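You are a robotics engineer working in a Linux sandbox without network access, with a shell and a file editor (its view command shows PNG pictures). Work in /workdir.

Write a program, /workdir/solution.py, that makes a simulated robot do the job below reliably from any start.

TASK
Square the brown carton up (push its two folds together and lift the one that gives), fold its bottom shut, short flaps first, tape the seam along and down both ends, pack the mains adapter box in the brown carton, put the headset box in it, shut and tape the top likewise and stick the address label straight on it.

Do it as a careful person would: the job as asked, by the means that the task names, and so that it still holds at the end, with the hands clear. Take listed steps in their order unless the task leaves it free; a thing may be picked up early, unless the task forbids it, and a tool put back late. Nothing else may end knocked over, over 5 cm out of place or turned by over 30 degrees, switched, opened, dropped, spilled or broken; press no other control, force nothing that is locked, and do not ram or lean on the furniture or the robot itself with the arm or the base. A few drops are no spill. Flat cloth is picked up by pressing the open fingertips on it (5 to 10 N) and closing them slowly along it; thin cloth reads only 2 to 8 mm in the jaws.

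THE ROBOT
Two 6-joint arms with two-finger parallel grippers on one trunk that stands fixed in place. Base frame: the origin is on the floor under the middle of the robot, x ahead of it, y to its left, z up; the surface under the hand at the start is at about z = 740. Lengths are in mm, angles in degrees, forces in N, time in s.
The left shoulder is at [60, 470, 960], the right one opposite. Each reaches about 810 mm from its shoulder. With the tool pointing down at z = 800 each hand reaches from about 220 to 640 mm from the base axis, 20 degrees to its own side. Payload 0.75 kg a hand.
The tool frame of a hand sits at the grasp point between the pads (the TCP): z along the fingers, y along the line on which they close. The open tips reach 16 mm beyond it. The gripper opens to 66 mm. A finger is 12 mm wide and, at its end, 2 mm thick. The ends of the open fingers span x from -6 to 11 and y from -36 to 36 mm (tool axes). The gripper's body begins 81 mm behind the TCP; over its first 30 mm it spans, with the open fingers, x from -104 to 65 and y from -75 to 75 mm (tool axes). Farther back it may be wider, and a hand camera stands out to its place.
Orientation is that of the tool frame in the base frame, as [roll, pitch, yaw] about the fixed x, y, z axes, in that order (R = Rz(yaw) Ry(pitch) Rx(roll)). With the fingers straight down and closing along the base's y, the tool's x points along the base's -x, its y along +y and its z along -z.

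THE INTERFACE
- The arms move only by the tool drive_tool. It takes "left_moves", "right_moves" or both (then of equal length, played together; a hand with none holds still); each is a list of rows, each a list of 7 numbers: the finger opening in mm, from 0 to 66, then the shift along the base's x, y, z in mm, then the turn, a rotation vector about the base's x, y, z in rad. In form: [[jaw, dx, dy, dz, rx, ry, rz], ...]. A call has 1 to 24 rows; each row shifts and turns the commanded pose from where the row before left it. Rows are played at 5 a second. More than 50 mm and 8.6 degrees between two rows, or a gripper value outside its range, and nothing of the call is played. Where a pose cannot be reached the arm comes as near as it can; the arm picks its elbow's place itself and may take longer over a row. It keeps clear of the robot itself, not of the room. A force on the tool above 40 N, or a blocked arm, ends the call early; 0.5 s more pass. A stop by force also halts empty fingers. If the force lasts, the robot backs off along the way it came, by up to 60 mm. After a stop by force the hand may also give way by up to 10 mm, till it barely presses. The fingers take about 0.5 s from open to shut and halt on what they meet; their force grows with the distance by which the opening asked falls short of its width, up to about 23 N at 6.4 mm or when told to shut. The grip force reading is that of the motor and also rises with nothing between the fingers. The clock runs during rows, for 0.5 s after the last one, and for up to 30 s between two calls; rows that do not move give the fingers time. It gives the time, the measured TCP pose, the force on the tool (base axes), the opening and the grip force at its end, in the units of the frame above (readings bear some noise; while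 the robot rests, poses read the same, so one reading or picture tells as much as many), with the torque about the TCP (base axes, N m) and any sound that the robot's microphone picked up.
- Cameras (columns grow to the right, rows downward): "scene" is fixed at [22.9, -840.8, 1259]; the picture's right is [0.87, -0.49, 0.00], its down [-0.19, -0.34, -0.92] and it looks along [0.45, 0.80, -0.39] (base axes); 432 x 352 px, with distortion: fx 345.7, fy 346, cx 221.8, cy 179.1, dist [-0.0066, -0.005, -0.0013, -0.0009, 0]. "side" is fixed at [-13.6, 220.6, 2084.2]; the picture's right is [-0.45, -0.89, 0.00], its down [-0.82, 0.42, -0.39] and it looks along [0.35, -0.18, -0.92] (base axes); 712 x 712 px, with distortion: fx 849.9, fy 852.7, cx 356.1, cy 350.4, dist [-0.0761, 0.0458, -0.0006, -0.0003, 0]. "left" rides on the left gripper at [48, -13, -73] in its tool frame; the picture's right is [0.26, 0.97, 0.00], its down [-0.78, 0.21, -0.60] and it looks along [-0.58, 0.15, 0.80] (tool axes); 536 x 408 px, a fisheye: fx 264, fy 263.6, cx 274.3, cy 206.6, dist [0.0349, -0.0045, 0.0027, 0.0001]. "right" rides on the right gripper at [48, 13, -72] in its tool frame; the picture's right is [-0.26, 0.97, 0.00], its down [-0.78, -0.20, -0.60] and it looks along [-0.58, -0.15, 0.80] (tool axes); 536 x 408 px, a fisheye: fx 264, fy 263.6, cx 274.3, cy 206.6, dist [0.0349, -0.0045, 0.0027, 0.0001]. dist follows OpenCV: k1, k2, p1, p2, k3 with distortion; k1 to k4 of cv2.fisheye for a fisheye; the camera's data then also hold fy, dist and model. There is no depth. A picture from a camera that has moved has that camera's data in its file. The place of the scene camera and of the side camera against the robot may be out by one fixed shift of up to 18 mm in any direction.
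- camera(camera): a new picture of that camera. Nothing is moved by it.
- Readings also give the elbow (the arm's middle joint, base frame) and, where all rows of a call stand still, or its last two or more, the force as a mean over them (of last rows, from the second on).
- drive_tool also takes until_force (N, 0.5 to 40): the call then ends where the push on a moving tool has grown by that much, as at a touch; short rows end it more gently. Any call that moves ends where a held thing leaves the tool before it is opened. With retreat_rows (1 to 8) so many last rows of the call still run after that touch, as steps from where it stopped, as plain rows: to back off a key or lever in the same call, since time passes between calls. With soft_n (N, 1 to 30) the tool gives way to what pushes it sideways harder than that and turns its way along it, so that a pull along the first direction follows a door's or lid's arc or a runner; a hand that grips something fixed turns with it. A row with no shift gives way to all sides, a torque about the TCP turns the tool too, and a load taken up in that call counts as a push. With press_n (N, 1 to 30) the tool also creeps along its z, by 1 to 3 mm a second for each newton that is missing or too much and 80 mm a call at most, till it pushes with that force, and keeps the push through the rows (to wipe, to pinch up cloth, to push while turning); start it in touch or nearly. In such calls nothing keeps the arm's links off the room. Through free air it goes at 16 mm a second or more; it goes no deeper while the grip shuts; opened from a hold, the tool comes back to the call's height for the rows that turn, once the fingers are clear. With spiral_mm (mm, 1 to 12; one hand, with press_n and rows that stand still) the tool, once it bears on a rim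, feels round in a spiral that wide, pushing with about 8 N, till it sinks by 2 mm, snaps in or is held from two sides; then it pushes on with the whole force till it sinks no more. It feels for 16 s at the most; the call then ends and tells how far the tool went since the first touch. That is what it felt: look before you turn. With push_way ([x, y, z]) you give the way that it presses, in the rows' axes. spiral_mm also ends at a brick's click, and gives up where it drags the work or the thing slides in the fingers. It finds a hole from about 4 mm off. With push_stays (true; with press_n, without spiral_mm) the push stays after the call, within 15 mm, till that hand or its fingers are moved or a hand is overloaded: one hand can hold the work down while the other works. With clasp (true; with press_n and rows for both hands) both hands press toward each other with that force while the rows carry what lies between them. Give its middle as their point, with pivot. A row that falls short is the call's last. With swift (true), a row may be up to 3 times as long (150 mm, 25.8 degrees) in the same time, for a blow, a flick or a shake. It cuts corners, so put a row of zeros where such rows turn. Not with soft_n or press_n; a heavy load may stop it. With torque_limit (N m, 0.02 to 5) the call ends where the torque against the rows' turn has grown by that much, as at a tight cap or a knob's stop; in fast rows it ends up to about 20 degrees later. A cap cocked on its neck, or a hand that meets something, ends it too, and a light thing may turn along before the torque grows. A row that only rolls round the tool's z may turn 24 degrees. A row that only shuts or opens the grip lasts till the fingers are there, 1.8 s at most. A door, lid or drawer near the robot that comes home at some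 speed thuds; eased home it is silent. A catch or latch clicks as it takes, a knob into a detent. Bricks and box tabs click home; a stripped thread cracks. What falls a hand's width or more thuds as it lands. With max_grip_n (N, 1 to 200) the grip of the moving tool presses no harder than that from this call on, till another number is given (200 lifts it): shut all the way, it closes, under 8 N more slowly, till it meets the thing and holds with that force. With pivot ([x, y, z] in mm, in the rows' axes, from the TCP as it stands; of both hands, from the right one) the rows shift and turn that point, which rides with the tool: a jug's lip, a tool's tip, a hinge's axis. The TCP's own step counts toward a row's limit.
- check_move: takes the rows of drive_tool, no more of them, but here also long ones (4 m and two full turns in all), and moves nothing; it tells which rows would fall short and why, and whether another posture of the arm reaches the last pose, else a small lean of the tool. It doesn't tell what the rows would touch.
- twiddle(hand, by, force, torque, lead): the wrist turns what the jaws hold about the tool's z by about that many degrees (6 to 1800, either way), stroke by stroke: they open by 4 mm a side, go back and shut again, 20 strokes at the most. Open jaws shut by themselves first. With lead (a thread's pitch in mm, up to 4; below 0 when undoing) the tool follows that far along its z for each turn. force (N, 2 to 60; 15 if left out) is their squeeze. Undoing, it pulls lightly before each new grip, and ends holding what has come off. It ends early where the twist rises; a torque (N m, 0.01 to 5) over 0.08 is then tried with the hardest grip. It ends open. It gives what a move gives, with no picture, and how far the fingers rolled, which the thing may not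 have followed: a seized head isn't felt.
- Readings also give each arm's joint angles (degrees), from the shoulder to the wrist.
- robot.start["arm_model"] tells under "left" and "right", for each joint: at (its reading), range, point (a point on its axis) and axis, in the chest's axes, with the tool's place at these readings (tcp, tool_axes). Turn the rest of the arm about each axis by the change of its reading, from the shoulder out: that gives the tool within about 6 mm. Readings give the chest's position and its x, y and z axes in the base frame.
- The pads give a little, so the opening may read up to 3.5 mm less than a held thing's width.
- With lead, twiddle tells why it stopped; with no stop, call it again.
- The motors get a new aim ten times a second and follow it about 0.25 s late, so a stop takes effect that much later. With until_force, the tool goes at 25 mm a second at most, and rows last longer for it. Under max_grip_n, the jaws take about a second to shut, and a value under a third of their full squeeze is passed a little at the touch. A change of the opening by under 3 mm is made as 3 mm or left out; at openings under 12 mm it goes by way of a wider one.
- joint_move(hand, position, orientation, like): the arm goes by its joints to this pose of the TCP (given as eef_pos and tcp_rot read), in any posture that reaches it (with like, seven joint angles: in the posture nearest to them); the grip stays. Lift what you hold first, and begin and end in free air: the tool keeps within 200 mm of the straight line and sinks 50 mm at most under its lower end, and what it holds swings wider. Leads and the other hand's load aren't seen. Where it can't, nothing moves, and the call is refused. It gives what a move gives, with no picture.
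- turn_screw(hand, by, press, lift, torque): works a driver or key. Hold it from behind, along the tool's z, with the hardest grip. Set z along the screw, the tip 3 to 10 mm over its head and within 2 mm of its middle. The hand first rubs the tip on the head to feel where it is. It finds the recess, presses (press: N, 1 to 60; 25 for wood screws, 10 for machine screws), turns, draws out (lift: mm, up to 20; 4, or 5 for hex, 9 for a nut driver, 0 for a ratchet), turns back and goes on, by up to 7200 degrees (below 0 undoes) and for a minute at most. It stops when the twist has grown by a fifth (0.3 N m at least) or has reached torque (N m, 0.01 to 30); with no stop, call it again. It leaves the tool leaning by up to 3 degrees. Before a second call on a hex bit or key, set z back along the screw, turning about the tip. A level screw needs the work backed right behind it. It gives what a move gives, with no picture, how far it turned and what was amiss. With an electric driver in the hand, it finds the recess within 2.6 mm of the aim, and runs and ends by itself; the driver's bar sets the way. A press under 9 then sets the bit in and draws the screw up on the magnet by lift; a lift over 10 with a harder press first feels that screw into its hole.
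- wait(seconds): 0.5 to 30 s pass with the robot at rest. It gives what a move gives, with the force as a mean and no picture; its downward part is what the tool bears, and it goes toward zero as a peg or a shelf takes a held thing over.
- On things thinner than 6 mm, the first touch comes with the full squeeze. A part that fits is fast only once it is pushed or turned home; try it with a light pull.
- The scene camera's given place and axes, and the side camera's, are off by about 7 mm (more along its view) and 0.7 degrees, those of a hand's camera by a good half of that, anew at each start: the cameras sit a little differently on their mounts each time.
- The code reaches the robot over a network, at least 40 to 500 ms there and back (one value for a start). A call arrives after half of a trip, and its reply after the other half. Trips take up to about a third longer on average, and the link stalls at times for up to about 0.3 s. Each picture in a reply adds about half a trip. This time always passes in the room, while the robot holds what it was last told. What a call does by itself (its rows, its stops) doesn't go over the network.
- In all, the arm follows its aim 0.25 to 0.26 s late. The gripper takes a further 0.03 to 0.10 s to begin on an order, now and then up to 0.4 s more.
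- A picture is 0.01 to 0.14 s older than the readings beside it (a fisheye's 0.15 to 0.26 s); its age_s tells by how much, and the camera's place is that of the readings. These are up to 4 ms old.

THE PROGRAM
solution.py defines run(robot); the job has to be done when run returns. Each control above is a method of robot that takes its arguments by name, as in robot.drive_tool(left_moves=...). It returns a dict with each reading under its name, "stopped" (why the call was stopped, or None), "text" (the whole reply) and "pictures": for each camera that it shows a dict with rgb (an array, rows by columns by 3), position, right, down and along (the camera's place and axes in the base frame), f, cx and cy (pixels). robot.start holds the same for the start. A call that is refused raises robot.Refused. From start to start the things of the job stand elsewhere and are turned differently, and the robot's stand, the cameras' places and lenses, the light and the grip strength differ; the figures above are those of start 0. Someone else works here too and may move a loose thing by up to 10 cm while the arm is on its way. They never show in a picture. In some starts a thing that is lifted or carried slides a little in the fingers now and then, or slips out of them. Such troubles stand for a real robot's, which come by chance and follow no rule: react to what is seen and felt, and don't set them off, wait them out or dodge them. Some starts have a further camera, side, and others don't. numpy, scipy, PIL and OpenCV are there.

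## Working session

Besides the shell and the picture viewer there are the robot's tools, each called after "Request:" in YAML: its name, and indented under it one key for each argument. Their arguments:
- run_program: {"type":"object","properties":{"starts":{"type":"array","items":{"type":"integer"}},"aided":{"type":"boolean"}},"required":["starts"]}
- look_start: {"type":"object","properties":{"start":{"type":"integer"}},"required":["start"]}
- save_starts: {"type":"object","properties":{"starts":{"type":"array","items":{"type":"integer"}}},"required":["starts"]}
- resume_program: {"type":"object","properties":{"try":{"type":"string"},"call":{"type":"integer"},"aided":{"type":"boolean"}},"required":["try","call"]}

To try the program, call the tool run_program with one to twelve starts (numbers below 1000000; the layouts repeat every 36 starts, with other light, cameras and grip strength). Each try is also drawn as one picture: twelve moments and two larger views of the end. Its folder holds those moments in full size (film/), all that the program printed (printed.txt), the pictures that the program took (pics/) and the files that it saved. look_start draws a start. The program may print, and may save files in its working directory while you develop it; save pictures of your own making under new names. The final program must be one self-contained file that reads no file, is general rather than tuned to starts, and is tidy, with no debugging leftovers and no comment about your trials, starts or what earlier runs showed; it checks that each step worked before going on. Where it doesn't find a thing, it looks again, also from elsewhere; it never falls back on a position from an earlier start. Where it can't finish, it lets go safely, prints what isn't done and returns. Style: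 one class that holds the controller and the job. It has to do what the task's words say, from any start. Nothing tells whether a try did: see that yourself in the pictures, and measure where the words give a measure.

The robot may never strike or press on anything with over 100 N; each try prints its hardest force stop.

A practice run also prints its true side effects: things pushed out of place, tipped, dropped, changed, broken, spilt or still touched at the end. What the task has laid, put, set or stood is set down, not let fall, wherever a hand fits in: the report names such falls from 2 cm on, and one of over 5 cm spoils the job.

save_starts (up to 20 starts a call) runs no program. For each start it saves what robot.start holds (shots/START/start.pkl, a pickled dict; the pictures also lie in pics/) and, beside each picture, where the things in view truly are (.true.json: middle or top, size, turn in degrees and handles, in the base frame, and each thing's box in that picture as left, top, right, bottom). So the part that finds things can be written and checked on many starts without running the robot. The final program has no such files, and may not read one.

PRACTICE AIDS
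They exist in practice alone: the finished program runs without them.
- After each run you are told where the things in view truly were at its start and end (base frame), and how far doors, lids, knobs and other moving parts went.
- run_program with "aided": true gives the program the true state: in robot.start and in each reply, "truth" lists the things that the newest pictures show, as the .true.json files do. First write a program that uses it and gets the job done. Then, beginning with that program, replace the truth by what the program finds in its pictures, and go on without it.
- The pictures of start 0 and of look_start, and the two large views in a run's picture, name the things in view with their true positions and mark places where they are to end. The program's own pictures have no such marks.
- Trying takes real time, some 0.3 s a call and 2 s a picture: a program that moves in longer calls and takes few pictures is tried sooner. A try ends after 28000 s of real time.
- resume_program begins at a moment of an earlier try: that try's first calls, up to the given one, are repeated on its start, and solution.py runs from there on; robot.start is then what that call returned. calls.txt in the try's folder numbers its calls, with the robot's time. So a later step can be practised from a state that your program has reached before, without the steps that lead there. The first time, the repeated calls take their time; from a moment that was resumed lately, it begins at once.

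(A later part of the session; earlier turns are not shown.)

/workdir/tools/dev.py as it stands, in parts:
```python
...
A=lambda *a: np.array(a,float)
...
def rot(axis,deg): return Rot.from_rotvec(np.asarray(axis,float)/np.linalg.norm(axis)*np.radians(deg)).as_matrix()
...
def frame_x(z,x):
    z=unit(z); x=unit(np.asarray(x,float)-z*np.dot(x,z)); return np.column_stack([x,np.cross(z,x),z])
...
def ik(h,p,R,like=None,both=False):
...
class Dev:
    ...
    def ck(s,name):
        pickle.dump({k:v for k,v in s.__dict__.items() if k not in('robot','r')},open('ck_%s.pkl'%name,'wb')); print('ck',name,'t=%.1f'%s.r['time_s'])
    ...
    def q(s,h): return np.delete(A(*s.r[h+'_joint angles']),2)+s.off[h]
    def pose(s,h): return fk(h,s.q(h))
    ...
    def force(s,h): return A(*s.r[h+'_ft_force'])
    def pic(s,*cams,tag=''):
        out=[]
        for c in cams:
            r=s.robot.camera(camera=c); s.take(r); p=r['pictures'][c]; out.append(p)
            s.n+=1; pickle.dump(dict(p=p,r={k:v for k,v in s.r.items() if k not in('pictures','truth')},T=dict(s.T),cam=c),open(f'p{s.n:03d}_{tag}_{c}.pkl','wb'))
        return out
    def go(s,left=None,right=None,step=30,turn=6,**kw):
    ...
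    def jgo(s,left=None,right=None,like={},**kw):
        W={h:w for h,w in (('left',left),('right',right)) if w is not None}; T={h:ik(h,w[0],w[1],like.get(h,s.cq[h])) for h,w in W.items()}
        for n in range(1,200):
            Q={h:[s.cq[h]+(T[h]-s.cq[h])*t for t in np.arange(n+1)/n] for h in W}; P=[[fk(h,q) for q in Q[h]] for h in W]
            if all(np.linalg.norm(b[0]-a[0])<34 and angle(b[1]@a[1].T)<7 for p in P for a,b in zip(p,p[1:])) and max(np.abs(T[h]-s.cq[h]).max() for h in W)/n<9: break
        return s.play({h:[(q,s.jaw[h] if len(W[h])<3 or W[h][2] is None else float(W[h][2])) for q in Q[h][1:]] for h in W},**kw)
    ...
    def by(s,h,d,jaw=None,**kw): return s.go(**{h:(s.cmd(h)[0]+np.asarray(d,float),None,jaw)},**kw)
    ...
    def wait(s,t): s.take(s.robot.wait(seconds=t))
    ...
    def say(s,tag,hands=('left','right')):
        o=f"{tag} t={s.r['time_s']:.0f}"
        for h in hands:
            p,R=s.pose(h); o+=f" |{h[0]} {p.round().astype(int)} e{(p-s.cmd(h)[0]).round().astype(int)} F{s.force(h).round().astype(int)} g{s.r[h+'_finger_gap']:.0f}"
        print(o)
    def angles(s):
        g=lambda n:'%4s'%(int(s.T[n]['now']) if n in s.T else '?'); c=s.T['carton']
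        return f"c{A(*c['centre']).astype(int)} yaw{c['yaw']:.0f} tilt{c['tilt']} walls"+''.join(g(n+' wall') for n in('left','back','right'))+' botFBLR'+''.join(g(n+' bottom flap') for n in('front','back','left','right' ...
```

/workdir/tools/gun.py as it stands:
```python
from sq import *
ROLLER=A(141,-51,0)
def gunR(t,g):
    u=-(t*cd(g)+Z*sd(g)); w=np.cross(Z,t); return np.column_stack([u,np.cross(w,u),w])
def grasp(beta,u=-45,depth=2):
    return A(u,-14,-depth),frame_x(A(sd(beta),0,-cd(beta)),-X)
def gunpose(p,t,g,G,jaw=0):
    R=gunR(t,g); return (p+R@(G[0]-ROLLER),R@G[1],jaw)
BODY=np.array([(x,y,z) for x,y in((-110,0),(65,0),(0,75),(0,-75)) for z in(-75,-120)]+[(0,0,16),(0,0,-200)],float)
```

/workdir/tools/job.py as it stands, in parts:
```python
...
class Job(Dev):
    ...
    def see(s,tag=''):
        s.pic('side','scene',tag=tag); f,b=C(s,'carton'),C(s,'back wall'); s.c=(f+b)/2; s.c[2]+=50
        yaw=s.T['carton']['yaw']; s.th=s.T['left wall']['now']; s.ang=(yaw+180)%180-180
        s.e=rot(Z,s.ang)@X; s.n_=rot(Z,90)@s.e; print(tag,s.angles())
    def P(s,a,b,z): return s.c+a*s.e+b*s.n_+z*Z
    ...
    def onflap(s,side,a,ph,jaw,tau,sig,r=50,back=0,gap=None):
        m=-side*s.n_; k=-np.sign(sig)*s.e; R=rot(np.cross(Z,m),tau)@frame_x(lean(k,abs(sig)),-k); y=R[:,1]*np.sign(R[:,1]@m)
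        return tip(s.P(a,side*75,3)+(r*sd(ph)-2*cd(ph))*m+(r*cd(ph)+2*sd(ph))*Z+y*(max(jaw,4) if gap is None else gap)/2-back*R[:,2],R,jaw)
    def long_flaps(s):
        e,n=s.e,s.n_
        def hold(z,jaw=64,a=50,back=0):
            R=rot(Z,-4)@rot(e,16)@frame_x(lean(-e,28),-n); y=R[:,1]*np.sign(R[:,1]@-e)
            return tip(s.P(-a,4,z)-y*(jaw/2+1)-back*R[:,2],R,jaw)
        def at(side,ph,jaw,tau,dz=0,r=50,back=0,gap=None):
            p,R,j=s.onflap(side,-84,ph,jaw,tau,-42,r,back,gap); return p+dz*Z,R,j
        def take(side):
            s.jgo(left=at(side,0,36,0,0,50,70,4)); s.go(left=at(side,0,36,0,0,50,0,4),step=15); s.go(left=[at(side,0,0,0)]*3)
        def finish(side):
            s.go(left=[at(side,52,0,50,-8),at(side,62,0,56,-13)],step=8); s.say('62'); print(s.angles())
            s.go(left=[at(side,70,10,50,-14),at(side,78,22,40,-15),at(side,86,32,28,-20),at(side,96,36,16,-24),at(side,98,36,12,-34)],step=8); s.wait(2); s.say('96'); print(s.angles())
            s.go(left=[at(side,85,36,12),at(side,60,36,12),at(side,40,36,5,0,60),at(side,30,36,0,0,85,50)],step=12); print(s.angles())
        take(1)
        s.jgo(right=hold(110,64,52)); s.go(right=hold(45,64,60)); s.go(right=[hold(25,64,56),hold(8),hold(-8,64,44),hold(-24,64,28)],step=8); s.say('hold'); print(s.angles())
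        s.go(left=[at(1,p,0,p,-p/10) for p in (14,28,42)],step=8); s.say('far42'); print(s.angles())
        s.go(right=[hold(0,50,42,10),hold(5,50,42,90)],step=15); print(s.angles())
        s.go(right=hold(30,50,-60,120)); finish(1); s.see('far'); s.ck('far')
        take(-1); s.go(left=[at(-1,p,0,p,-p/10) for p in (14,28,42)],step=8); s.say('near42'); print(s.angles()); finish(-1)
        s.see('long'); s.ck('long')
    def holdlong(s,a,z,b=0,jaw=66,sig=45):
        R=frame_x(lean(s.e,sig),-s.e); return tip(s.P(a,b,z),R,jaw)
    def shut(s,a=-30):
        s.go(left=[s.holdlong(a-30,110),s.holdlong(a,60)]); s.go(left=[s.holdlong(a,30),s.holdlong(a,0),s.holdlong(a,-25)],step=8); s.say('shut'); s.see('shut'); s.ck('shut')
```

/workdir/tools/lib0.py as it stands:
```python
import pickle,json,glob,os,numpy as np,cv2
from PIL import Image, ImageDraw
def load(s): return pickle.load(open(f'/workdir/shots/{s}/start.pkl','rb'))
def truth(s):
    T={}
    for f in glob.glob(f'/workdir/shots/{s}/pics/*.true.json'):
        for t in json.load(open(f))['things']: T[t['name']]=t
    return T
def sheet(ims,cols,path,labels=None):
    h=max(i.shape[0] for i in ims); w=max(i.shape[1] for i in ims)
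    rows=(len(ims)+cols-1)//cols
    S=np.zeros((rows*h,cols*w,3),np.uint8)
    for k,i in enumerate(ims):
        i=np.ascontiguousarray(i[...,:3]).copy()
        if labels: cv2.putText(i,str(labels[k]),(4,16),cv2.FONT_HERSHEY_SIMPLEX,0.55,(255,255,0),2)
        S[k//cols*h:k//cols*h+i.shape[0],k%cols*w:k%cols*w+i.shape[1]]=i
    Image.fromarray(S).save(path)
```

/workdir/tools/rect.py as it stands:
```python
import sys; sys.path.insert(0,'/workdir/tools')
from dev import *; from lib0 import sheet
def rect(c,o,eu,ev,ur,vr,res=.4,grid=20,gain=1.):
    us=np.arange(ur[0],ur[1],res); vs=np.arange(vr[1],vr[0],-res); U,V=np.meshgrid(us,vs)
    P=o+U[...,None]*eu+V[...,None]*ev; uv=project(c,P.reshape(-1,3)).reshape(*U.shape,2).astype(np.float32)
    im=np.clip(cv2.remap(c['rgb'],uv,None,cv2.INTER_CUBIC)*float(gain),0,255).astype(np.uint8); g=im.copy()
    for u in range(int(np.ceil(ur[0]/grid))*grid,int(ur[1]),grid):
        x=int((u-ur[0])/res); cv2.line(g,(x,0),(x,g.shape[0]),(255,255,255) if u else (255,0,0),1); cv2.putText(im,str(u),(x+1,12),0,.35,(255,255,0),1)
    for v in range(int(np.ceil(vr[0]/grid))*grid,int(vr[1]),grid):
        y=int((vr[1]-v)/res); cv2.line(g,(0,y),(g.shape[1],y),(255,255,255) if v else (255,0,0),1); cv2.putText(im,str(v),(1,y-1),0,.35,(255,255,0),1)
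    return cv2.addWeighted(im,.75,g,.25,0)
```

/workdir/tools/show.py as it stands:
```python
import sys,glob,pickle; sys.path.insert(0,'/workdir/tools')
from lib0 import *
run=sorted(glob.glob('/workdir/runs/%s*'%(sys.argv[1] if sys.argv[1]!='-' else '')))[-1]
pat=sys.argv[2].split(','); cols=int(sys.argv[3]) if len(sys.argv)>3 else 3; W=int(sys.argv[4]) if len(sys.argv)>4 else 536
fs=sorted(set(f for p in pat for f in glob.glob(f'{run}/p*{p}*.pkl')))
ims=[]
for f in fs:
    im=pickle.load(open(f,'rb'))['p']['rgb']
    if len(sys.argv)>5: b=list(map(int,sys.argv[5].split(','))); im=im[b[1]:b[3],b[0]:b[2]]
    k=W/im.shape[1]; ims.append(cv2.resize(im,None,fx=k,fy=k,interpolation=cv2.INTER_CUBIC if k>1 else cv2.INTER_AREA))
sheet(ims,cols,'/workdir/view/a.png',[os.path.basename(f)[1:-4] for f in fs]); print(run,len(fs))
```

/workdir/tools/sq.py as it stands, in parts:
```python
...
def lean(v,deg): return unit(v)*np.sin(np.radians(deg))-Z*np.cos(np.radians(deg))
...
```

Request:
resume_program:
  try: "040_start17"
  call: 48
  aided: true

```text
start 17: the program ran to its end; ended at 150 s after 31 calls; force stops 0; side effects: mo carton back is still touched; mo carton back bottom is still touched; picture: runs/044_start17/film.png
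truly, at the start (base frame, mm): brown carton middle [366.0, 0.0, 742.0], turned -90.0 degrees; mains adapter box middle [370.0, 208.0, 758.0], turned -178.0 degrees; brown carton inside top [321.0, 0.0, 818.0], turned -90.0 degrees; headset box middle [370.0, 327.0, 756.0], turned 116.0 degrees; address label middle [481.0, 255.0, 815.0], turned -90.0 degrees; brown carton front bottom flap middle [277.0, 0.0, 742.0], turned to 0.0 degrees (shut 90.0, open 0.0); brown carton left bottom flap middle [281.0, 35.0, 748.0], turned to 0.0 degrees (shut 90.0, open 0.0); brown carton left wall middle [366.0, 35.0, 748.0], turned to 2.0 degrees (shut 90.0, open 0.0); brown carton back bottom flap middle [277.0, -150.0, 751.0], turned to 0.0 degrees (shut 90.0, open 0.0); brown carton back wall middle [366.0, -150.0, 751.0], turned to 178.0 degrees (shut 90.0, open 0.0); brown carton left top flap middle [451.0, 35.0, 748.0], turned to 0.0 degrees (shut 90.0, open 0.0); brown carton front top flap middle [455.0, 0.0, 742.0], turned to 0.0 degrees (shut 90.0, open 0.0); brown carton back top flap middle [455.0, -150.0, 751.0], turned to 0.0 degrees (shut 90.0, open 0.0); label feeder middle [507.0, 255.0, 777.0], turned -90.0 degrees; blue tape gun middle [400.0, -411.0, 769.0], turned 10.0 degrees
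truly, at the end (base frame, mm): brown carton middle [330.0, -111.0, 866.0], turned -55.0 degrees; mains adapter box middle [367.0, 221.0, 758.0], turned -178.0 degrees; brown carton inside top [393.0, -67.0, 911.0], turned -55.0 degrees; headset box middle [370.0, 327.0, 756.0], turned 116.0 degrees; address label middle [481.0, 255.0, 815.0], turned -90.0 degrees; brown carton back bottom flap middle [431.0, -37.0, 942.0], turned to 48.3 degrees (shut 90.0, open 0.0); brown carton left bottom flap middle [351.0, -5.0, 915.0], turned to 87.8 degrees (shut 90.0, open 0.0); brown carton back wall middle [455.0, -21.0, 866.0], turned to 89.0 degrees (shut 90.0, open 0.0); brown carton right bottom flap middle [433.0, -127.0, 916.0], turned to 85.8 degrees (shut 90.0, open 0.0); brown carton front bottom flap middle [340.0, -104.0, 953.0], turned to 18.8 degrees (shut 90.0, open 0.0); brown carton left wall middle [329.0, 26.0, 866.0], turned to 91.0 degrees (shut 90.0, open 0.0); brown carton right wall middle [456.0, -158.0, 866.0], turned to 91.0 degrees (shut 90.0, open 0.0); brown carton back top flap middle [456.0, -20.0, 778.0], turned to -2.3 degrees (shut 90.0, open 0.0); brown carton left top flap middle [329.0, 26.0, 781.0], turned to 0.0 degrees (shut 90.0, open 0.0); brown carton front top flap middle [331.0, -110.0, 778.0], turned to 1.8 degrees (shut 90.0, open 0.0); brown carton right top flap middle [455.0, -158.0, 781.0], turned to 0.0 degrees (shut 90.0, open 0.0)
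truly, parts that move: brown carton front bottom flap turns from 90 (shut) to 0 (open) degrees: 0 at the start, -2.1 to 44.2 on the way, 18.8 at the end; brown carton left bottom flap turns from 90 (shut) to 0 (open) degrees: 0 at the start, 0 to 118.6 on the way, 87.8 at the end; brown carton left wall turns from 90 (shut) to 0 (open) degrees: 2 at the start, 2 to 92.5 on the way, 91 at the end; brown carton back bottom flap turns from 90 (shut) to 0 (open) degrees: 0 at the start, 0 to 90.3 on the way, 48.3 at the end; brown carton back wall turns from 90 (shut) to 0 (open) degrees: 178 at the start, 87.5 to 178 on the way, 89 at the end; brown carton left top flap turns from 90 (shut) to 0 (open) degrees: 0 at the start, 0 to 0 on the way, 0 at the end; brown carton front top flap turns from 90 (shut) to 0 (open) degrees: 0 at the start, -4.2 to 2.8 on the way, 1.8 at the end; brown carton back top flap turns from 90 (shut) to 0 (open) degrees: 0 at the start, -2.3 to 4.3 on the way, -2.3 at the end
short c[ 328 -105  866] yaw-57 tilt90 walls  88  91  88 botFBLR  -1   0  51  53 top   0   0   0   0
hold t=104 |l [409  49 985] e[ 2 -3  0] F[0 0 0] g2 |r [387 -44 915] e[-17  25  23] F[-3  9 16] g62
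c[ 340 -120  866] yaw-55 tilt90 walls  92  87  92 botFBLR  -2   0  94  83 top   0   0   0   0
far42 t=106 |l [372  25 969] e[ 2 -3  5] F[ 5 -5  5] g3 |r [387 -44 914] e[-17  26  22] F[-4  9 15] g62
c[ 341 -120  866] yaw-54 tilt90 walls  92  87  92 botFBLR  -2  39  96  84 top   0   0   0   0
c[ 340 -121  867] yaw-54 tilt90 walls  92  87  92 botFBLR  -1  40  99  83 top   1   0   0   0
62 t=113 |l [360  18 952] e[ 1 -2 14] F[ 0  0 12] g2 |r [ 452 -203 1052] e[ 2 -1  0] F[-9 -3 -2] g50
c[ 340 -119  866] yaw-54 tilt90 walls  92  87  92 botFBLR  -1  57  99  85 top   0   0   0   0
96 t=118 |l [353   0 930] e[  5 -13  39] F[-3  2 22] g37 |r [ 453 -203 1052] e[ 3 -1  1] F[-7 -1 -2] g50
c[ 337 -121  866] yaw-54 tilt90 walls  91  88  91 botFBLR  -1  90 100  90 top   2   0   0   0
c[ 337 -121  866] yaw-53 tilt90 walls  90  89  90 botFBLR  -1  47  87  85 top   1   0   0   0
far c[ 337 -121  866] yaw-53 tilt90 walls  90  89  90 botFBLR  -1  47  87  85 top   1   0   0   0
ck far t=122.2
near42 t=131 |l [319 -21 968] e[1 0 4] F[0 0 7] g2 |r [ 454 -203 1052] e[ 4 -1  1] F[-4 -2  0] g50
c[ 338 -120  866] yaw-53 tilt90 walls  90  89  90 botFBLR  39  47  87  86 top   1   1   0   0
62 t=133 |l [333 -15 968] e[ 4 -2 29] F[-5  8 24] g4 |r [ 454 -203 1052] e[ 4 -1  1] F[-3  0 -1] g50
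c[ 344 -120  873] yaw-53 tilt93 walls  89  90  89 botFBLR  44  48  86  86 top   1   0   0   0
96 t=139 |l [339 -16 919] e[ -1 -12  27] F[-1  1 17] g36 |r [ 454 -203 1053] e[ 4 -1  2] F[-2  0  0] g50
c[372 -95 866] yaw-58 tilt90 walls  91  88  91 botFBLR  20  48 118  85 top  -4   4   0   0
c[359 -87 866] yaw-60 tilt90 walls  91  88  91 botFBLR  18  47  87  85 top  -1   1   0   0
long c[359 -87 866] yaw-60 tilt90 walls  91  88  91 botFBLR  18  47  87  85 top  -1   1   0   0
ck long t=142.6
shut t=149 |l [416 -20 932] e[10 -5 27] F[ 2 -2 14] g66 |r [ 454 -203 1052] e[ 4 -1  1] F[-2 -2 -1] g50
shut c[ 330 -111  866] yaw-55 tilt90 walls  91  89  91 botFBLR  18  48  87  85 top   1  -2   0   0
ck shut t=148.8
```

```bash
cd /workdir && python3 - <<'E'
s=open('tools/job.py').read()
a=s.index('        take(-1);'); b=s.index('    def holdlong')
s=s[:a]+'''    def near_flap(s):
        def at(ph,jaw,tau,dz=0,r=52,back=0,gap=None):
            p,R,j=s.onflap(-1,-84,ph,jaw,tau,-42,r,back,gap); return p+dz*Z,R,j
        s.jgo(left=at(0,36,0,0,52,70,4)); s.go(left=at(0,36,0,0,52,0,4),step=15); s.go(left=[at(0,0,0)]*3)
        s.go(left=[at(14,0,14,-1),at(28,0,27,-4),at(44,0,35,-12)],step=8); s.say('44'); print(s.angles())
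        s.go(left=[at(52,8,28,-14),at(60,16,14,-15)],step=8); s.say('60'); print(s.angles())
        s.go(left=[at(70,24,0,-17),at(82,28,-12,-20),at(96,28,-20,-24),at(98,28,-20,-34)],step=8); s.wait(2); s.say('96'); print(s.angles())
        s.go(left=[at(85,28,-20),at(60,28,-20),at(40,28,-20,0,60),at(30,36,-10,0,85,50)],step=12); s.see('long'); s.ck('long')
'''+s[b:]
open('tools/job.py','w').write(s)
E
cat > solution.py <<'E'
import sys; sys.path.insert(0,'/workdir/tools')
from job import *
def run(robot):
    d=Job(robot,load=('044','far')); d.see('far')
    d.near_flap(); d.shut()
E
python3 tools/dry.py 320 390 455; grep -n " 122\.\| 121\." runs/044_start17/calls.txt
```

```text
320 left [ 58.  -1.  94. -66.  12. -44.] [ 80.  23. 111.  71.  41.  63.]
390 left [ 50.   3.  85. -60.  15. -43.] [ 69.  28. 104.  65.  38.  50.]
455 left [ 44.   6.  73. -48.  19. -41.] [61. 34. 96. 61. 43. 32.]
63:63 122.2 s drive_tool
64:64 122.6 s camera
```

Request:
resume_program:
  try: "044_start17"
  call: 63
  aided: true

```text
start 17: the program ran to its end; ended at 150 s after 16 calls; force stops 0; side effects: mo carton back is still touched; mo carton back bottom is still touched; picture: runs/045_start17/film.png
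truly, at the start (base frame, mm): brown carton middle [366.0, 0.0, 742.0], turned -90.0 degrees; mains adapter box middle [370.0, 208.0, 758.0], turned -178.0 degrees; brown carton inside top [321.0, 0.0, 818.0], turned -90.0 degrees; headset box middle [370.0, 327.0, 756.0], turned 116.0 degrees; address label middle [481.0, 255.0, 815.0], turned -90.0 degrees; brown carton front bottom flap middle [277.0, 0.0, 742.0], turned to 0.0 degrees (shut 90.0, open 0.0); brown carton left bottom flap middle [281.0, 35.0, 748.0], turned to 0.0 degrees (shut 90.0, open 0.0); brown carton left wall middle [366.0, 35.0, 748.0], turned to 2.0 degrees (shut 90.0, open 0.0); brown carton back bottom flap middle [277.0, -150.0, 751.0], turned to 0.0 degrees (shut 90.0, open 0.0); brown carton back wall middle [366.0, -150.0, 751.0], turned to 178.0 degrees (shut 90.0, open 0.0); brown carton left top flap middle [451.0, 35.0, 748.0], turned to 0.0 degrees (shut 90.0, open 0.0); brown carton front top flap middle [455.0, 0.0, 742.0], turned to 0.0 degrees (shut 90.0, open 0.0); brown carton back top flap middle [455.0, -150.0, 751.0], turned to 0.0 degrees (shut 90.0, open 0.0); label feeder middle [507.0, 255.0, 777.0], turned -90.0 degrees; blue tape gun middle [400.0, -411.0, 769.0], turned 10.0 degrees
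truly, at the end (base frame, mm): brown carton middle [354.0, -111.0, 866.0], turned -48.0 degrees; mains adapter box middle [367.0, 221.0, 758.0], turned -178.0 degrees; brown carton inside top [411.0, -59.0, 911.0], turned -48.0 degrees; headset box middle [370.0, 327.0, 756.0], turned 116.0 degrees; address label middle [481.0, 255.0, 815.0], turned -90.0 degrees; brown carton back bottom flap middle [443.0, -22.0, 942.0], turned to 48.4 degrees (shut 90.0, open 0.0); brown carton left bottom flap middle [360.0, -1.0, 914.0], turned to 88.6 degrees (shut 90.0, open 0.0); brown carton back wall middle [464.0, -3.0, 866.0], turned to 87.9 degrees (shut 90.0, open 0.0); brown carton right bottom flap middle [458.0, -112.0, 917.0], turned to 84.9 degrees (shut 90.0, open 0.0); brown carton left wall middle [333.0, 26.0, 866.0], turned to 92.1 degrees (shut 90.0, open 0.0); brown carton front bottom flap middle [356.0, -109.0, 955.0], turned to 3.1 degrees (shut 90.0, open 0.0); brown carton right wall middle [484.0, -139.0, 866.0], turned to 92.1 degrees (shut 90.0, open 0.0); brown carton back top flap middle [465.0, -2.0, 778.0], turned to -3.2 degrees (shut 90.0, open 0.0); brown carton left top flap middle [333.0, 26.0, 781.0], turned to 0.0 degrees (shut 90.0, open 0.0); brown carton front top flap middle [355.0, -110.0, 778.0], turned to 2.1 degrees (shut 90.0, open 0.0); brown carton right top flap middle [484.0, -139.0, 781.0], turned to 0.0 degrees (shut 90.0, open 0.0)
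truly, parts that move: brown carton front bottom flap turns from 90 (shut) to 0 (open) degrees: 0 at the start, -2.1 to 35.5 on the way, 3.1 at the end; brown carton left bottom flap turns from 90 (shut) to 0 (open) degrees: 0 at the start, 0 to 126.6 on the way, 88.6 at the end; brown carton left wall turns from 90 (shut) to 0 (open) degrees: 2 at the start, 2 to 92.5 on the way, 92.1 at the end; brown carton back bottom flap turns from 90 (shut) to 0 (open) degrees: 0 at the start, 0 to 90.3 on the way, 48.4 at the end; brown carton back wall turns from 90 (shut) to 0 (open) degrees: 178 at the start, 87.5 to 178 on the way, 87.9 at the end; brown carton left top flap turns from 90 (shut) to 0 (open) degrees: 0 at the start, 0 to 0 on the way, 0 at the end; brown carton front top flap turns from 90 (shut) to 0 (open) degrees: 0 at the start, -1.6 to 2.8 on the way, 2.1 at the end; brown carton back top flap turns from 90 (shut) to 0 (open) degrees: 0 at the start, -3.2 to 1.4 on the way, -3.2 at the end
far c[ 337 -121  866] yaw-53 tilt90 walls  90  89  90 botFBLR  -1  47  87  85 top   1   0   0   0
44 t=131 |l [318 -24 974] e[-1 -4 17] F[-2  1 14] g2 |r [ 454 -203 1052] e[ 4 -1  1] F[-3 -1 -1] g50
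c[ 337 -121  866] yaw-53 tilt90 walls  90  89  90 botFBLR  35  46  87  86 top   1   0   0   0
60 t=133 |l [325 -15 946] e[-2 -2  2] F[ 0  1 -4] g16 |r [ 454 -203 1052] e[ 4 -1  1] F[-4 -1 -1] g50
c[ 357 -100  866] yaw-61 tilt90 walls  90  89  90 botFBLR  14  46  87  86 top   0   1   0   0
96 t=139 |l [328 -16 908] e[-3 -6 10] F[ 0 -2  8] g28 |r [ 454 -203 1053] e[ 4 -1  2] F[-3  0  0] g50
c[376 -93 866] yaw-56 tilt90 walls  91  88  91 botFBLR   0  46 126  85 top  -1   1   0   0
long c[377 -86 866] yaw-52 tilt90 walls  91  88  91 botFBLR   3  46  88  84 top   0   1   0   0
ck long t=142.8
shut t=149 |l [425  -8 932] e[13 -1 26] F[ 4 -1 15] g66 |r [ 454 -203 1052] e[ 4 -1  1] F[-2 -1  0] g50
shut c[ 354 -111  866] yaw-48 tilt90 walls  92  87  92 botFBLR   3  48  88  84 top   2  -3   0   0
ck shut t=149.2
```

```bash
cd /workdir
python3 - <<'E'
s=open('tools/job.py').read()
a=s.index('        def finish(side):'); b=s.index('    def holdlong')
s=s[:a]+'''        def finish(side):
            s.go(left=[at(side,52,0,50,-8),at(side,62,0,56,-13)],step=8); s.say('62'); print(s.angles())
            s.go(left=[at(side,70,10,50,-14),at(side,78,22,40,-15),at(side,86,32,28,-20),at(side,96,36,16,-24),at(side,98,36,12,-30)],step=8); s.say('96'); print(s.angles())
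        press=lambda z:tip(s.P(25,42,z),frame_x(lean(-e,35),e),0)
        take(1)
        s.jgo(right=hold(110,64,52)); s.go(right=hold(45,64,60)); s.go(right=[hold(25,64,56),hold(8),hold(-8,64,44),hold(-20,64,32)],step=8); s.say('hold'); print(s.angles())
        s.go(left=[at(1,p,0,p,-p/10) for p in (14,28,42)],step=8); s.say('far42'); print(s.angles())
        s.go(right=[hold(0,50,42,10),hold(5,50,42,90)],step=15); print(s.angles())
        s.go(right=hold(30,50,-60,120)); finish(1)
        s.jgo(right=press(110)); s.go(right=press(20)); s.go(right=press(-22),step=8)
        s.go(left=[at(1,80,36,12),at(1,70,36,0,40,50,70)]); s.see('far'); s.ck('far')
        take(-1); s.go(left=[at(-1,p,0,p,-p/10) for p in (14,28,42)],step=8); s.say('near42'); print(s.angles()); finish(-1)
        s.go(left=[at(-1,85,36,12),at(-1,60,36,12),at(-1,40,36,5,0,60),at(-1,30,50,0,0,85,30)],step=12); s.see('long'); s.ck('long')
        s.shut(); s.go(right=[press(20),press(130)]); s.see('shut'); s.ck('shut')
'''+s[b:]
s=s.replace("s.say('shut'); s.see('shut'); s.ck('shut')","s.say('shut')").replace("def shut(s,a=-30)","def shut(s,a=-45)")
open('tools/job.py','w').write(s)
E
cat > solution.py <<'E'
import sys; sys.path.insert(0,'/workdir/tools')
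from job import *
def run(robot):
    d=Job(robot,load=('040','short')); d.see('short')
    d.long_flaps()
E
python3 tools/dry.py 320 390 455
```

```text
320 left [ 51.  -4.  53. -85.  10. -61.] [ 82.  31. 113.  96.  75.  81.]
320 right [ 27.  -3.  59.  21.  37. -97.] [ 52.  29. 106.  38.  87.  12.]
  near {('take', 46): (22, 'rail', 'rail')}
390 left [ 44.   2.  52. -90.  13. -55.] [ 72.  31. 105.  86.  75.  81.]
390 right [ 22.   9.  36.  21.  44. -95.] [45. 40. 93. 36. 99.  8.]
  near {('take', 46): (19, 'rail', 'rail')}
FAIL [('run', 5), ('long_flaps', 56)] TypeError("unsupported operand type(s) for -: 'NoneType' and 'float'")
455 left [ 40.  13.  51. -92.  15. -31.] [64. 32. 97. 21. 75. 80.]
455 right [ 19.  21.  54.  22.  52. -13.] [39. 34. 77. 32. 86.  7.]
  near {('take', 46): (17, 'rail', 'rail')}
```

Request:
resume_program:
  try: "040_start17"
  call: 48
  aided: true

```text
start 17: the program crashed; ended at 149 s after 30 calls; force stops 0; side effects: mo carton back bottom is still touched; mo carton front bottom is still touched; picture: runs/046_start17/film.png
truly, at the start (base frame, mm): brown carton middle [366.0, 0.0, 742.0], turned -90.0 degrees; mains adapter box middle [370.0, 208.0, 758.0], turned -178.0 degrees; brown carton inside top [321.0, 0.0, 818.0], turned -90.0 degrees; headset box middle [370.0, 327.0, 756.0], turned 116.0 degrees; address label middle [481.0, 255.0, 815.0], turned -90.0 degrees; brown carton front bottom flap middle [277.0, 0.0, 742.0], turned to 0.0 degrees (shut 90.0, open 0.0); brown carton left bottom flap middle [281.0, 35.0, 748.0], turned to 0.0 degrees (shut 90.0, open 0.0); brown carton left wall middle [366.0, 35.0, 748.0], turned to 2.0 degrees (shut 90.0, open 0.0); brown carton back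 bottom flap middle [277.0, -150.0, 751.0], turned to 0.0 degrees (shut 90.0, open 0.0); brown carton back wall middle [366.0, -150.0, 751.0], turned to 178.0 degrees (shut 90.0, open 0.0); brown carton left top flap middle [451.0, 35.0, 748.0], turned to 0.0 degrees (shut 90.0, open 0.0); brown carton front top flap middle [455.0, 0.0, 742.0], turned to 0.0 degrees (shut 90.0, open 0.0); brown carton back top flap middle [455.0, -150.0, 751.0], turned to 0.0 degrees (shut 90.0, open 0.0); label feeder middle [507.0, 255.0, 777.0], turned -90.0 degrees; blue tape gun middle [400.0, -411.0, 769.0], turned 10.0 degrees
truly, at the end (base frame, mm): brown carton middle [345.0, -118.0, 866.0], turned -54.0 degrees; mains adapter box middle [367.0, 221.0, 758.0], turned -178.0 degrees; brown carton inside top [408.0, -73.0, 911.0], turned -54.0 degrees; headset box middle [370.0, 327.0, 756.0], turned 116.0 degrees; address label middle [481.0, 255.0, 815.0], turned -90.0 degrees; brown carton back bottom flap middle [435.0, -46.0, 917.0], turned to 90.3 degrees (shut 90.0, open 0.0); brown carton left bottom flap middle [364.0, -10.0, 913.0], turned to 90.0 degrees (shut 90.0, open 0.0); brown carton front bottom flap middle [376.0, -96.0, 917.0], turned to 90.2 degrees (shut 90.0, open 0.0); brown carton back wall middle [466.0, -23.0, 866.0], turned to 87.6 degrees (shut 90.0, open 0.0); brown carton right bottom flap middle [448.0, -132.0, 913.0], turned to 90.0 degrees (shut 90.0, open 0.0); brown carton left wall middle [341.0, 20.0, 866.0], turned to 92.4 degrees (shut 90.0, open 0.0); brown carton right wall middle [471.0, -162.0, 866.0], turned to 92.4 degrees (shut 90.0, open 0.0); brown carton back top flap middle [463.0, -26.0, 777.0], turned to 5.4 degrees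 (shut 90.0, open 0.0); brown carton left top flap middle [340.0, 20.0, 781.0], turned to 0.0 degrees (shut 90.0, open 0.0); brown carton front top flap middle [344.0, -119.0, 778.0], turned to -2.5 degrees (shut 90.0, open 0.0); brown carton right top flap middle [471.0, -162.0, 781.0], turned to 0.0 degrees (shut 90.0, open 0.0)
truly, parts that move: brown carton front bottom flap turns from 90 (shut) to 0 (open) degrees: 0 at the start, -1.8 to 90.2 on the way, 90.2 at the end; brown carton left bottom flap turns from 90 (shut) to 0 (open) degrees: 0 at the start, 0 to 101.4 on the way, 90 at the end; brown carton left wall turns from 90 (shut) to 0 (open) degrees: 2 at the start, 2 to 92.5 on the way, 92.4 at the end; brown carton back bottom flap turns from 90 (shut) to 0 (open) degrees: 0 at the start, 0 to 90.4 on the way, 90.3 at the end; brown carton back wall turns from 90 (shut) to 0 (open) degrees: 178 at the start, 87.5 to 178 on the way, 87.6 at the end; brown carton left top flap turns from 90 (shut) to 0 (open) degrees: 0 at the start, 0 to 0 on the way, 0 at the end; brown carton front top flap turns from 90 (shut) to 0 (open) degrees: 0 at the start, -3.2 to 3 on the way, -2.5 at the end; brown carton back top flap turns from 90 (shut) to 0 (open) degrees: 0 at the start, -1 to 5.8 on the way, 5.4 at the end
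3  9 14] g62
c[ 341 -121  866] yaw-54 tilt90 walls  92  87  92 botFBLR  -1  40  95  84 top   0   0   0   0
c[ 340 -121  867] yaw-54 tilt90 walls  92  87  92 botFBLR  -1  40  99  83 top   1   0   0   0
62 t=113 |l [360  18 953] e[ 1 -3 15] F[ 0  1 12] g2 |r [ 453 -202 1052] e[ 3 -1  1] F[-7 -2 -1] g50
c[ 339 -120  866] yaw-54 tilt90 walls  92  87  92 botFBLR  -1  57  98  85 top   0   1   0   0
96 t=116 |l [352   2 930] e[  5 -12  34] F[-2  0 21] g37 |r [ 453 -202 1052] e[ 3 -1  1] F[-6 -2 -2] g50
c[ 337 -122  866] yaw-54 tilt90 walls  91  88  91 botFBLR  -1  90 101  90 top   3  -1   0   0
far c[ 344 -117  866] yaw-54 tilt90 walls  91  88  91 botFBLR  -1  90  90  90 top  -3   5   0   0
ck far t=125.3
near42 t=134 |l [328 -15 968] e[2 0 5] F[ 0 -1  6] g2 |r [451 -63 938] e[ 6  5 28] F[ 2  0 21] g0
c[ 343 -116  866] yaw-54 tilt90 walls  91  88  91 botFBLR  39  90  90  90 top  -2   5   0   0
62 t=136 |l [340  -8 953] e[ 3 -1 15] F[ 0  4 14] g2 |r [450 -63 939] e[ 5  5 29] F[ 3 -1 20] g0
c[ 343 -116  866] yaw-54 tilt90 walls  91  88  91 botFBLR  57  90  90  90 top  -2   5   0   0
96 t=139 |l [343 -13 935] e[ -5 -13  40] F[-11  15  26] g38 |r [452 -63 939] e[ 7  5 29] F[ 3 -2 19] g0
c[ 346 -118  866] yaw-54 tilt90 walls  92  87  92 botFBLR  81  90  91  90 top  -3   5   0   0
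long c[ 346 -118  866] yaw-54 tilt90 walls  92  87  92 botFBLR  41  90  90  90 top  -2   5   0   0
ck long t=142.3
shut t=148 |l [380 -36 934] e[ 5 -9 29] F[ 0 -1 16] g66 |r [451 -62 939] e[ 5  6 29] F[ 2 -1 19] g0
Traceback (most recent call last):
  File "solution.py", line 5, in run
    d.long_flaps()
    ~~~~~~~~~~~~^^
  File "/workdir/tools/job.py", line 60, in long_flaps
    s.shut(); s.go(right=[press(20),press(130)]); s.see('shut'); s.ck('shut')
              ~~~~^^^^^^^^^^^^^^^^^^^^^^^^^^^^^^
  File "/workdir/tools/dev.py", line 117, in go
    if q is None or margin(q-s.off[h])<0 or np.abs(q-Q[h][-1][0]).max()>60: raise RuntimeError(f'{h} unreachable wp{i} t{t:.2f} {b[0]} q={q} from {Q[h][-1][0]}')
                                                                            ^^^^^^^^^^^^^^^^^^^^^^^^^^^^^^^^^^^^^^^^^^^^^^^^^^^^^^^^^^^^^^^^^^^^^^^^^^^^^^^^^^^^^
RuntimeError: right unreachable wp1 t1.00 [ 457.9  -70.3 1062. ] q=None from [ 33.4  47.8  26.5  36.  102.6 -80.5]
```

```bash
cd /workdir; grep " 142\.\| 143\." runs/046_start17/calls.txt; python3 tools/show.py 004 gun 3 420; python3 -c "
import json; t=json.load(open('shots/24/pics/000_side.true.json')); print([x for x in (t if isinstance(t,list) else t['things']) if 'gun' in x['name']])"
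```

```text
74 142.3 s drive_tool
75 142.6 s camera
76 143.1 s camera
/workdir/runs/004_start24 3
[]
```

View /workdir/view/a.png

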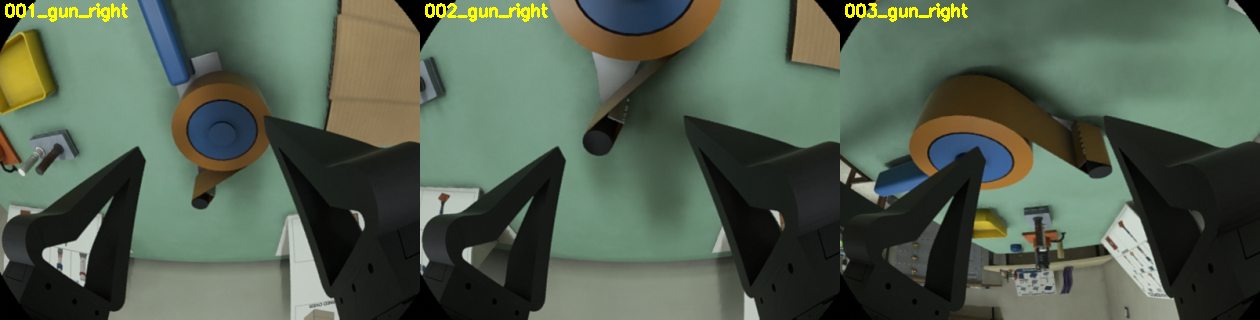

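```bash
cd /workdir && python3 - <<'E'
import sys,glob,pickle; sys.path.insert(0,'tools')
from rect import *
fs=sorted(glob.glob('runs/004_start24/p00[123]*.pkl')); D=[pickle.load(open(f,'rb')) for f in fs]
g=[v for k,v in D[0]['T'].items() if 'gun' in k]; print(g)
ims=[cv2.resize(D[1]['p']['rgb'][30:230,170:400],(600,522),interpolation=cv2.INTER_CUBIC),cv2.resize(D[2]['p']['rgb'][70:270,160:390],(600,522),interpolation=cv2.INTER_CUBIC)]
sheet([(255*(i/255.)**.6).astype(np.uint8) for i in ims],2,'view/a.png',['a','b'])
E
```

```text
[{'name': 'blue tape gun', 'centre': [400.0, -461.0, 769.0], 'size': [307.0, 125.0, 58.0], 'yaw': 10.0, 'tilt': 0, 'foot_top_z': [740.0, 798.0], 'handles': [[311.0, -494.0, 769.0]]}]
```

View /workdir/view/a.png

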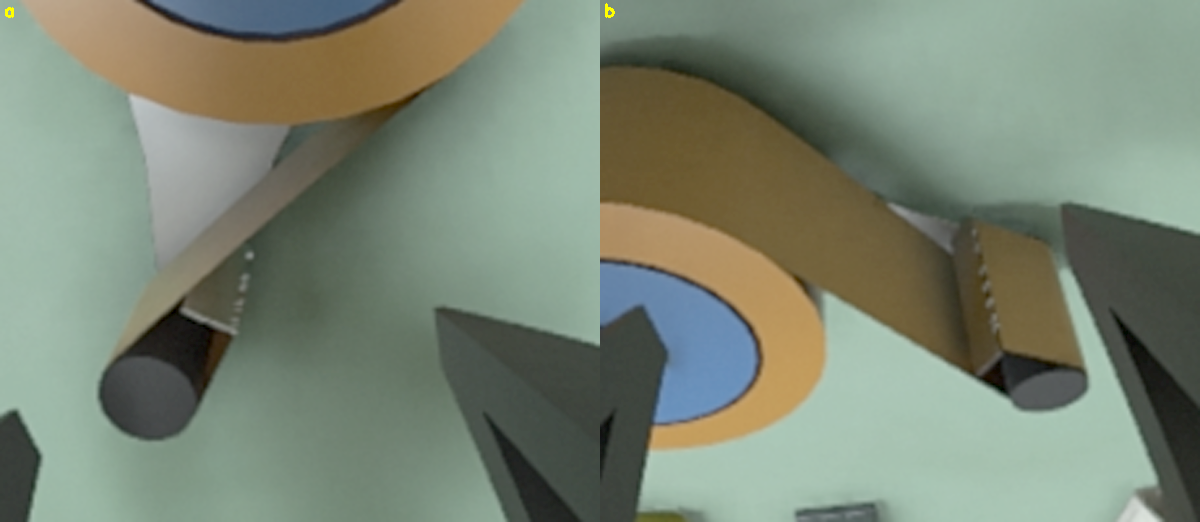

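```bash
cd /workdir && python3 - <<'E'
s=open('tools/job.py').read()
s=s.replace("s.shut(); s.go(right=[press(20),press(130)]); s.see('shut'); s.ck('shut')","s.shut()")
s=s.replace("s.say('shut')\n","s.say('shut')\n        s.by('right',A(0,0,45)); s.by('right',60*s.e-60*s.n_+20*Z); s.see('shut'); s.ck('shut')\n")
s+='''    def gun_state(s,tag):
        g=s.T['blue tape gun']; p,R=s.pose('right'); Rg=R@s.G[1].T; c=A(*g['centre']); h=A(*g['handles'][0]) if g.get('handles') else c
        loc=lambda v:s.G[0]+Rg.T@(v-p); r=p+Rg@(ROLLER-s.G[0])-s.c; u=Rg[:,0]
        print(tag,'t=%.0f'%s.r['time_s'],'ctr',loc(c).round(),'hdl',loc(h).round(),'roller',A(r@s.e,r@s.n_,r[2]).round(),'gam %.0f'%np.degrees(np.arctan2(-u[2],u@s.e)),'F',A(s.force('right')@s.e,s.force('right')@s.n_,s.force('right')[2]).round(),'M%.2f'%(A(*s.r['right_torque'])@s.n_),'g%.1f'%s.r['right_finger_gap'])
    def take_gun(s):
        g=s.T['blue tape gun']; c=A(*g['centre']); Rg=rot(Z,g['yaw']); s.home=c,Rg; G=grasp(0,-50,6)
        at=lambda up,jaw:(c+Rg@G[0]+up*Z,Rg@G[1],jaw)
        s.jgo(right=at(160,60),like={'right':A(0,0,90,0,80,0)}); s.go(right=at(40,60)); s.go(right=at(0,60),step=10); s.go(right=[at(0,0)]*4); s.G=G; s.gun_state('grip')
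        s.go(right=at(30,0),step=10); s.go(right=at(170,0),step=25); s.pic('right','side'); s.gun_state('lift')
    def roller(s,a,z,g,b=0): return gunpose(s.P(a,b,z),-s.e,g,s.G)
'''
open('tools/job.py','w').write(s)
E
cat > solution.py <<'E'
import sys; sys.path.insert(0,'/workdir/tools')
from job import *
def run(robot):
    d=Job(robot,load=('046','long')); d.see('long')
    d.shut(); d.take_gun()
    d.jgo(right=d.roller(190,20,80),like={'right':A(30,0,120,0,-20,0)}); d.pic('right','side','scene'); d.gun_state('up'); print(d.q('right')); d.ck('up')
    if 'Dry' in str(type(robot)) or not d.T['carton'].get('box'):
        for w in [(122,-50,85),(122,10,85),(100,16,75),(0,16,70),(-100,16,50),(-122,0,30),(-122,-55,25),(-122,-55,45)]: print(w,[q.round() for q in ik('right',*d.roller(*w)[:2],both=True)],file=sys.stderr)
E
python3 tools/dry.py 320 390 455
```

```text
320 left [ 64.   5.  97. -24.  11.  12.] [ 67.  20. 105.  -8.  33.  28.]
320 right [   7.  -18.   54.   -0.  -27. -101.] [ 36.  42. 134.  35.  85. 159.]
390 left [58. 10. 89. -3. 13. -8.] [59. 26. 96.  6. 34.  4.]
390 right [   7.   -7.   54.   -5.  -27. -101.] [ 34.  42. 133.  35.  85. 175.]
455 left [ 51.  12.  78.  -1.  19. -24.] [57. 32. 90. 19. 37.  2.]
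455 right [   7.   -6.   54.  -17.  -26. -175.] [ 34.  42. 133.  35.  85.  -3.]
  near {('shut', 64): (5, 'housing', 'housing'), ('shut', 65): (13, 'housing', 'housing')}(122, -50, 85) [array([  48.,   -7.,  140., -155.,   46.,  -23.]), array([ 48.,  -7., 140.,  25., -46., 157.])]
(122, 10, 85) [array([  48.,  -15.,  134., -147.,   34.,  -34.]), array([ 48., -15., 134.,  33., -34., 146.])]
(100, 16, 75) [array([  59.,  -11.,  129., -130.,   40.,  -58.]), array([ 59., -11., 129.,  50., -40., 122.])]
(0, 16, 70) [array([  77.,    2.,  115., -113.,   52.,  -76.]), array([ 77.,   2., 115.,  67., -52., 104.])]
(-100, 16, 50) [array([  91.,   27.,   83., -101.,   62., -108.]), array([ 91.,  27.,  83.,  79., -62.,  72.])]
(-122, 0, 30) [array([  95.,   44.,   64.,  -98.,   66., -131.]), array([ 95.,  44.,  64.,  82., -66.,  49.])]
(-122, -55, 25) [array([  95.,   52.,   62., -101.,   67., -129.]), array([ 95.,  52.,  62.,  79., -67.,  51.])]
(-122, -55, 45) [array([  93.,   39.,   78., -103.,   66., -106.]), array([ 93.,  39.,  78.,  77., -66.,  74.])]
(122, -50, 85) [array([  38.,    2.,  130., -169.,   42.,  -14.]), array([ 38.,   2., 130.,  11., -42., 166.])]
(122, 10, 85) [array([  38.,   -5.,  124., -164.,   30.,  -19.]), array([ 38.,  -5., 124.,  16., -30., 161.])]
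(100, 16, 75) [array([  48.,   -4.,  121., -145.,   32.,  -46.]), array([ 48.,  -4., 121.,  35., -32., 134.])]
(0, 16, 70) [array([  66.,    6.,  110., -121.,   43.,  -71.]), array([ 66.,   6., 110.,  59., -43., 109.])]
(-100, 16, 50) [array([  82.,   28.,   81., -104.,   54., -107.]), array([ 82.,  28.,  81.,  76., -54.,  73.])]
(-122, 0, 30) [array([  87.,   44.,   64., -101.,   59., -129.]), array([ 87.,  44.,  64.,  79., -59.,  51.])]
(-122, -55, 25) [array([  88.,   52.,   63., -105.,   61., -127.]), array([ 88.,  52.,  63.,  75., -61.,  53.])]
(-122, -55, 45) [array([  85.,   39.,   77., -107.,   59., -104.]), array([ 85.,  39.,  77.,  73., -59.,  76.])]
(122, -50, 85) [array([  31.,   10.,  118., -178.,   38.,   -6.]), array([ 31.,  10., 118.,   2., -38., 174.])]
(122, 10, 85) [array([  31.,    4.,  113., -178.,   27.,   -7.]), array([ 31.,   4., 113.,   2., -27., 173.])]
(100, 16, 75) [array([  40.,    4.,  111., -157.,   27.,  -35.]), array([ 40.,   4., 111.,  23., -27., 145.])]
(0, 16, 70) [array([  57.,   11.,  102., -128.,   35.,  -67.]), array([ 57.,  11., 102.,  52., -35., 113.])]
(-100, 16, 50) [array([  75.,   30.,   77., -106.,   47., -107.]), array([ 75.,  30.,  77.,  74., -47.,  73.])]
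(-122, 0, 30) [array([  80.,   45.,   61., -103.,   52., -129.]), array([ 80.,  45.,  61.,  77., -52.,  51.])]
(-122, -55, 25) [array([  81.,   53.,   60., -108.,   54., -126.]), array([ 81.,  53.,  60.,  72., -54.,  54.])]
(-122, -55, 45) [array([  77.,   41.,   73., -111.,   52., -103.]), array([ 77.,  41.,  73.,  69., -52.,  77.])]
```

```bash
cd /workdir && cat > solution.py <<'E'
import sys; sys.path.insert(0,'/workdir/tools')
from job import *
def run(robot):
    d=Job(robot,load=('046','long')); d.see('long')
    d.shut(); d.take_gun(); d.by('right',A(0,0,90))
    d.jgo(right=d.roller(170,10,76),like={'right':A(30,0,120,0,-20,160)}); d.pic('right','side','scene'); d.gun_state('up'); print(d.q('right')); d.ck('up')
E
python3 tools/dry.py 390 410
```

```text
390 left [58. 10. 89. -3. 13. -8.] [59. 26. 96.  6. 34.  4.]
390 right [   7.  -12.   54.   -0.  -29. -101.] [ 34.  42. 133.  35.  85. 158.]
410 left [ 55.  11.  86.  -1.  15. -14.] [58. 27. 93. 12. 34.  2.]
410 right [   7.  -12.   54.   -0.  -28. -101.] [ 34.  42. 133.  35.  85. 162.]
```

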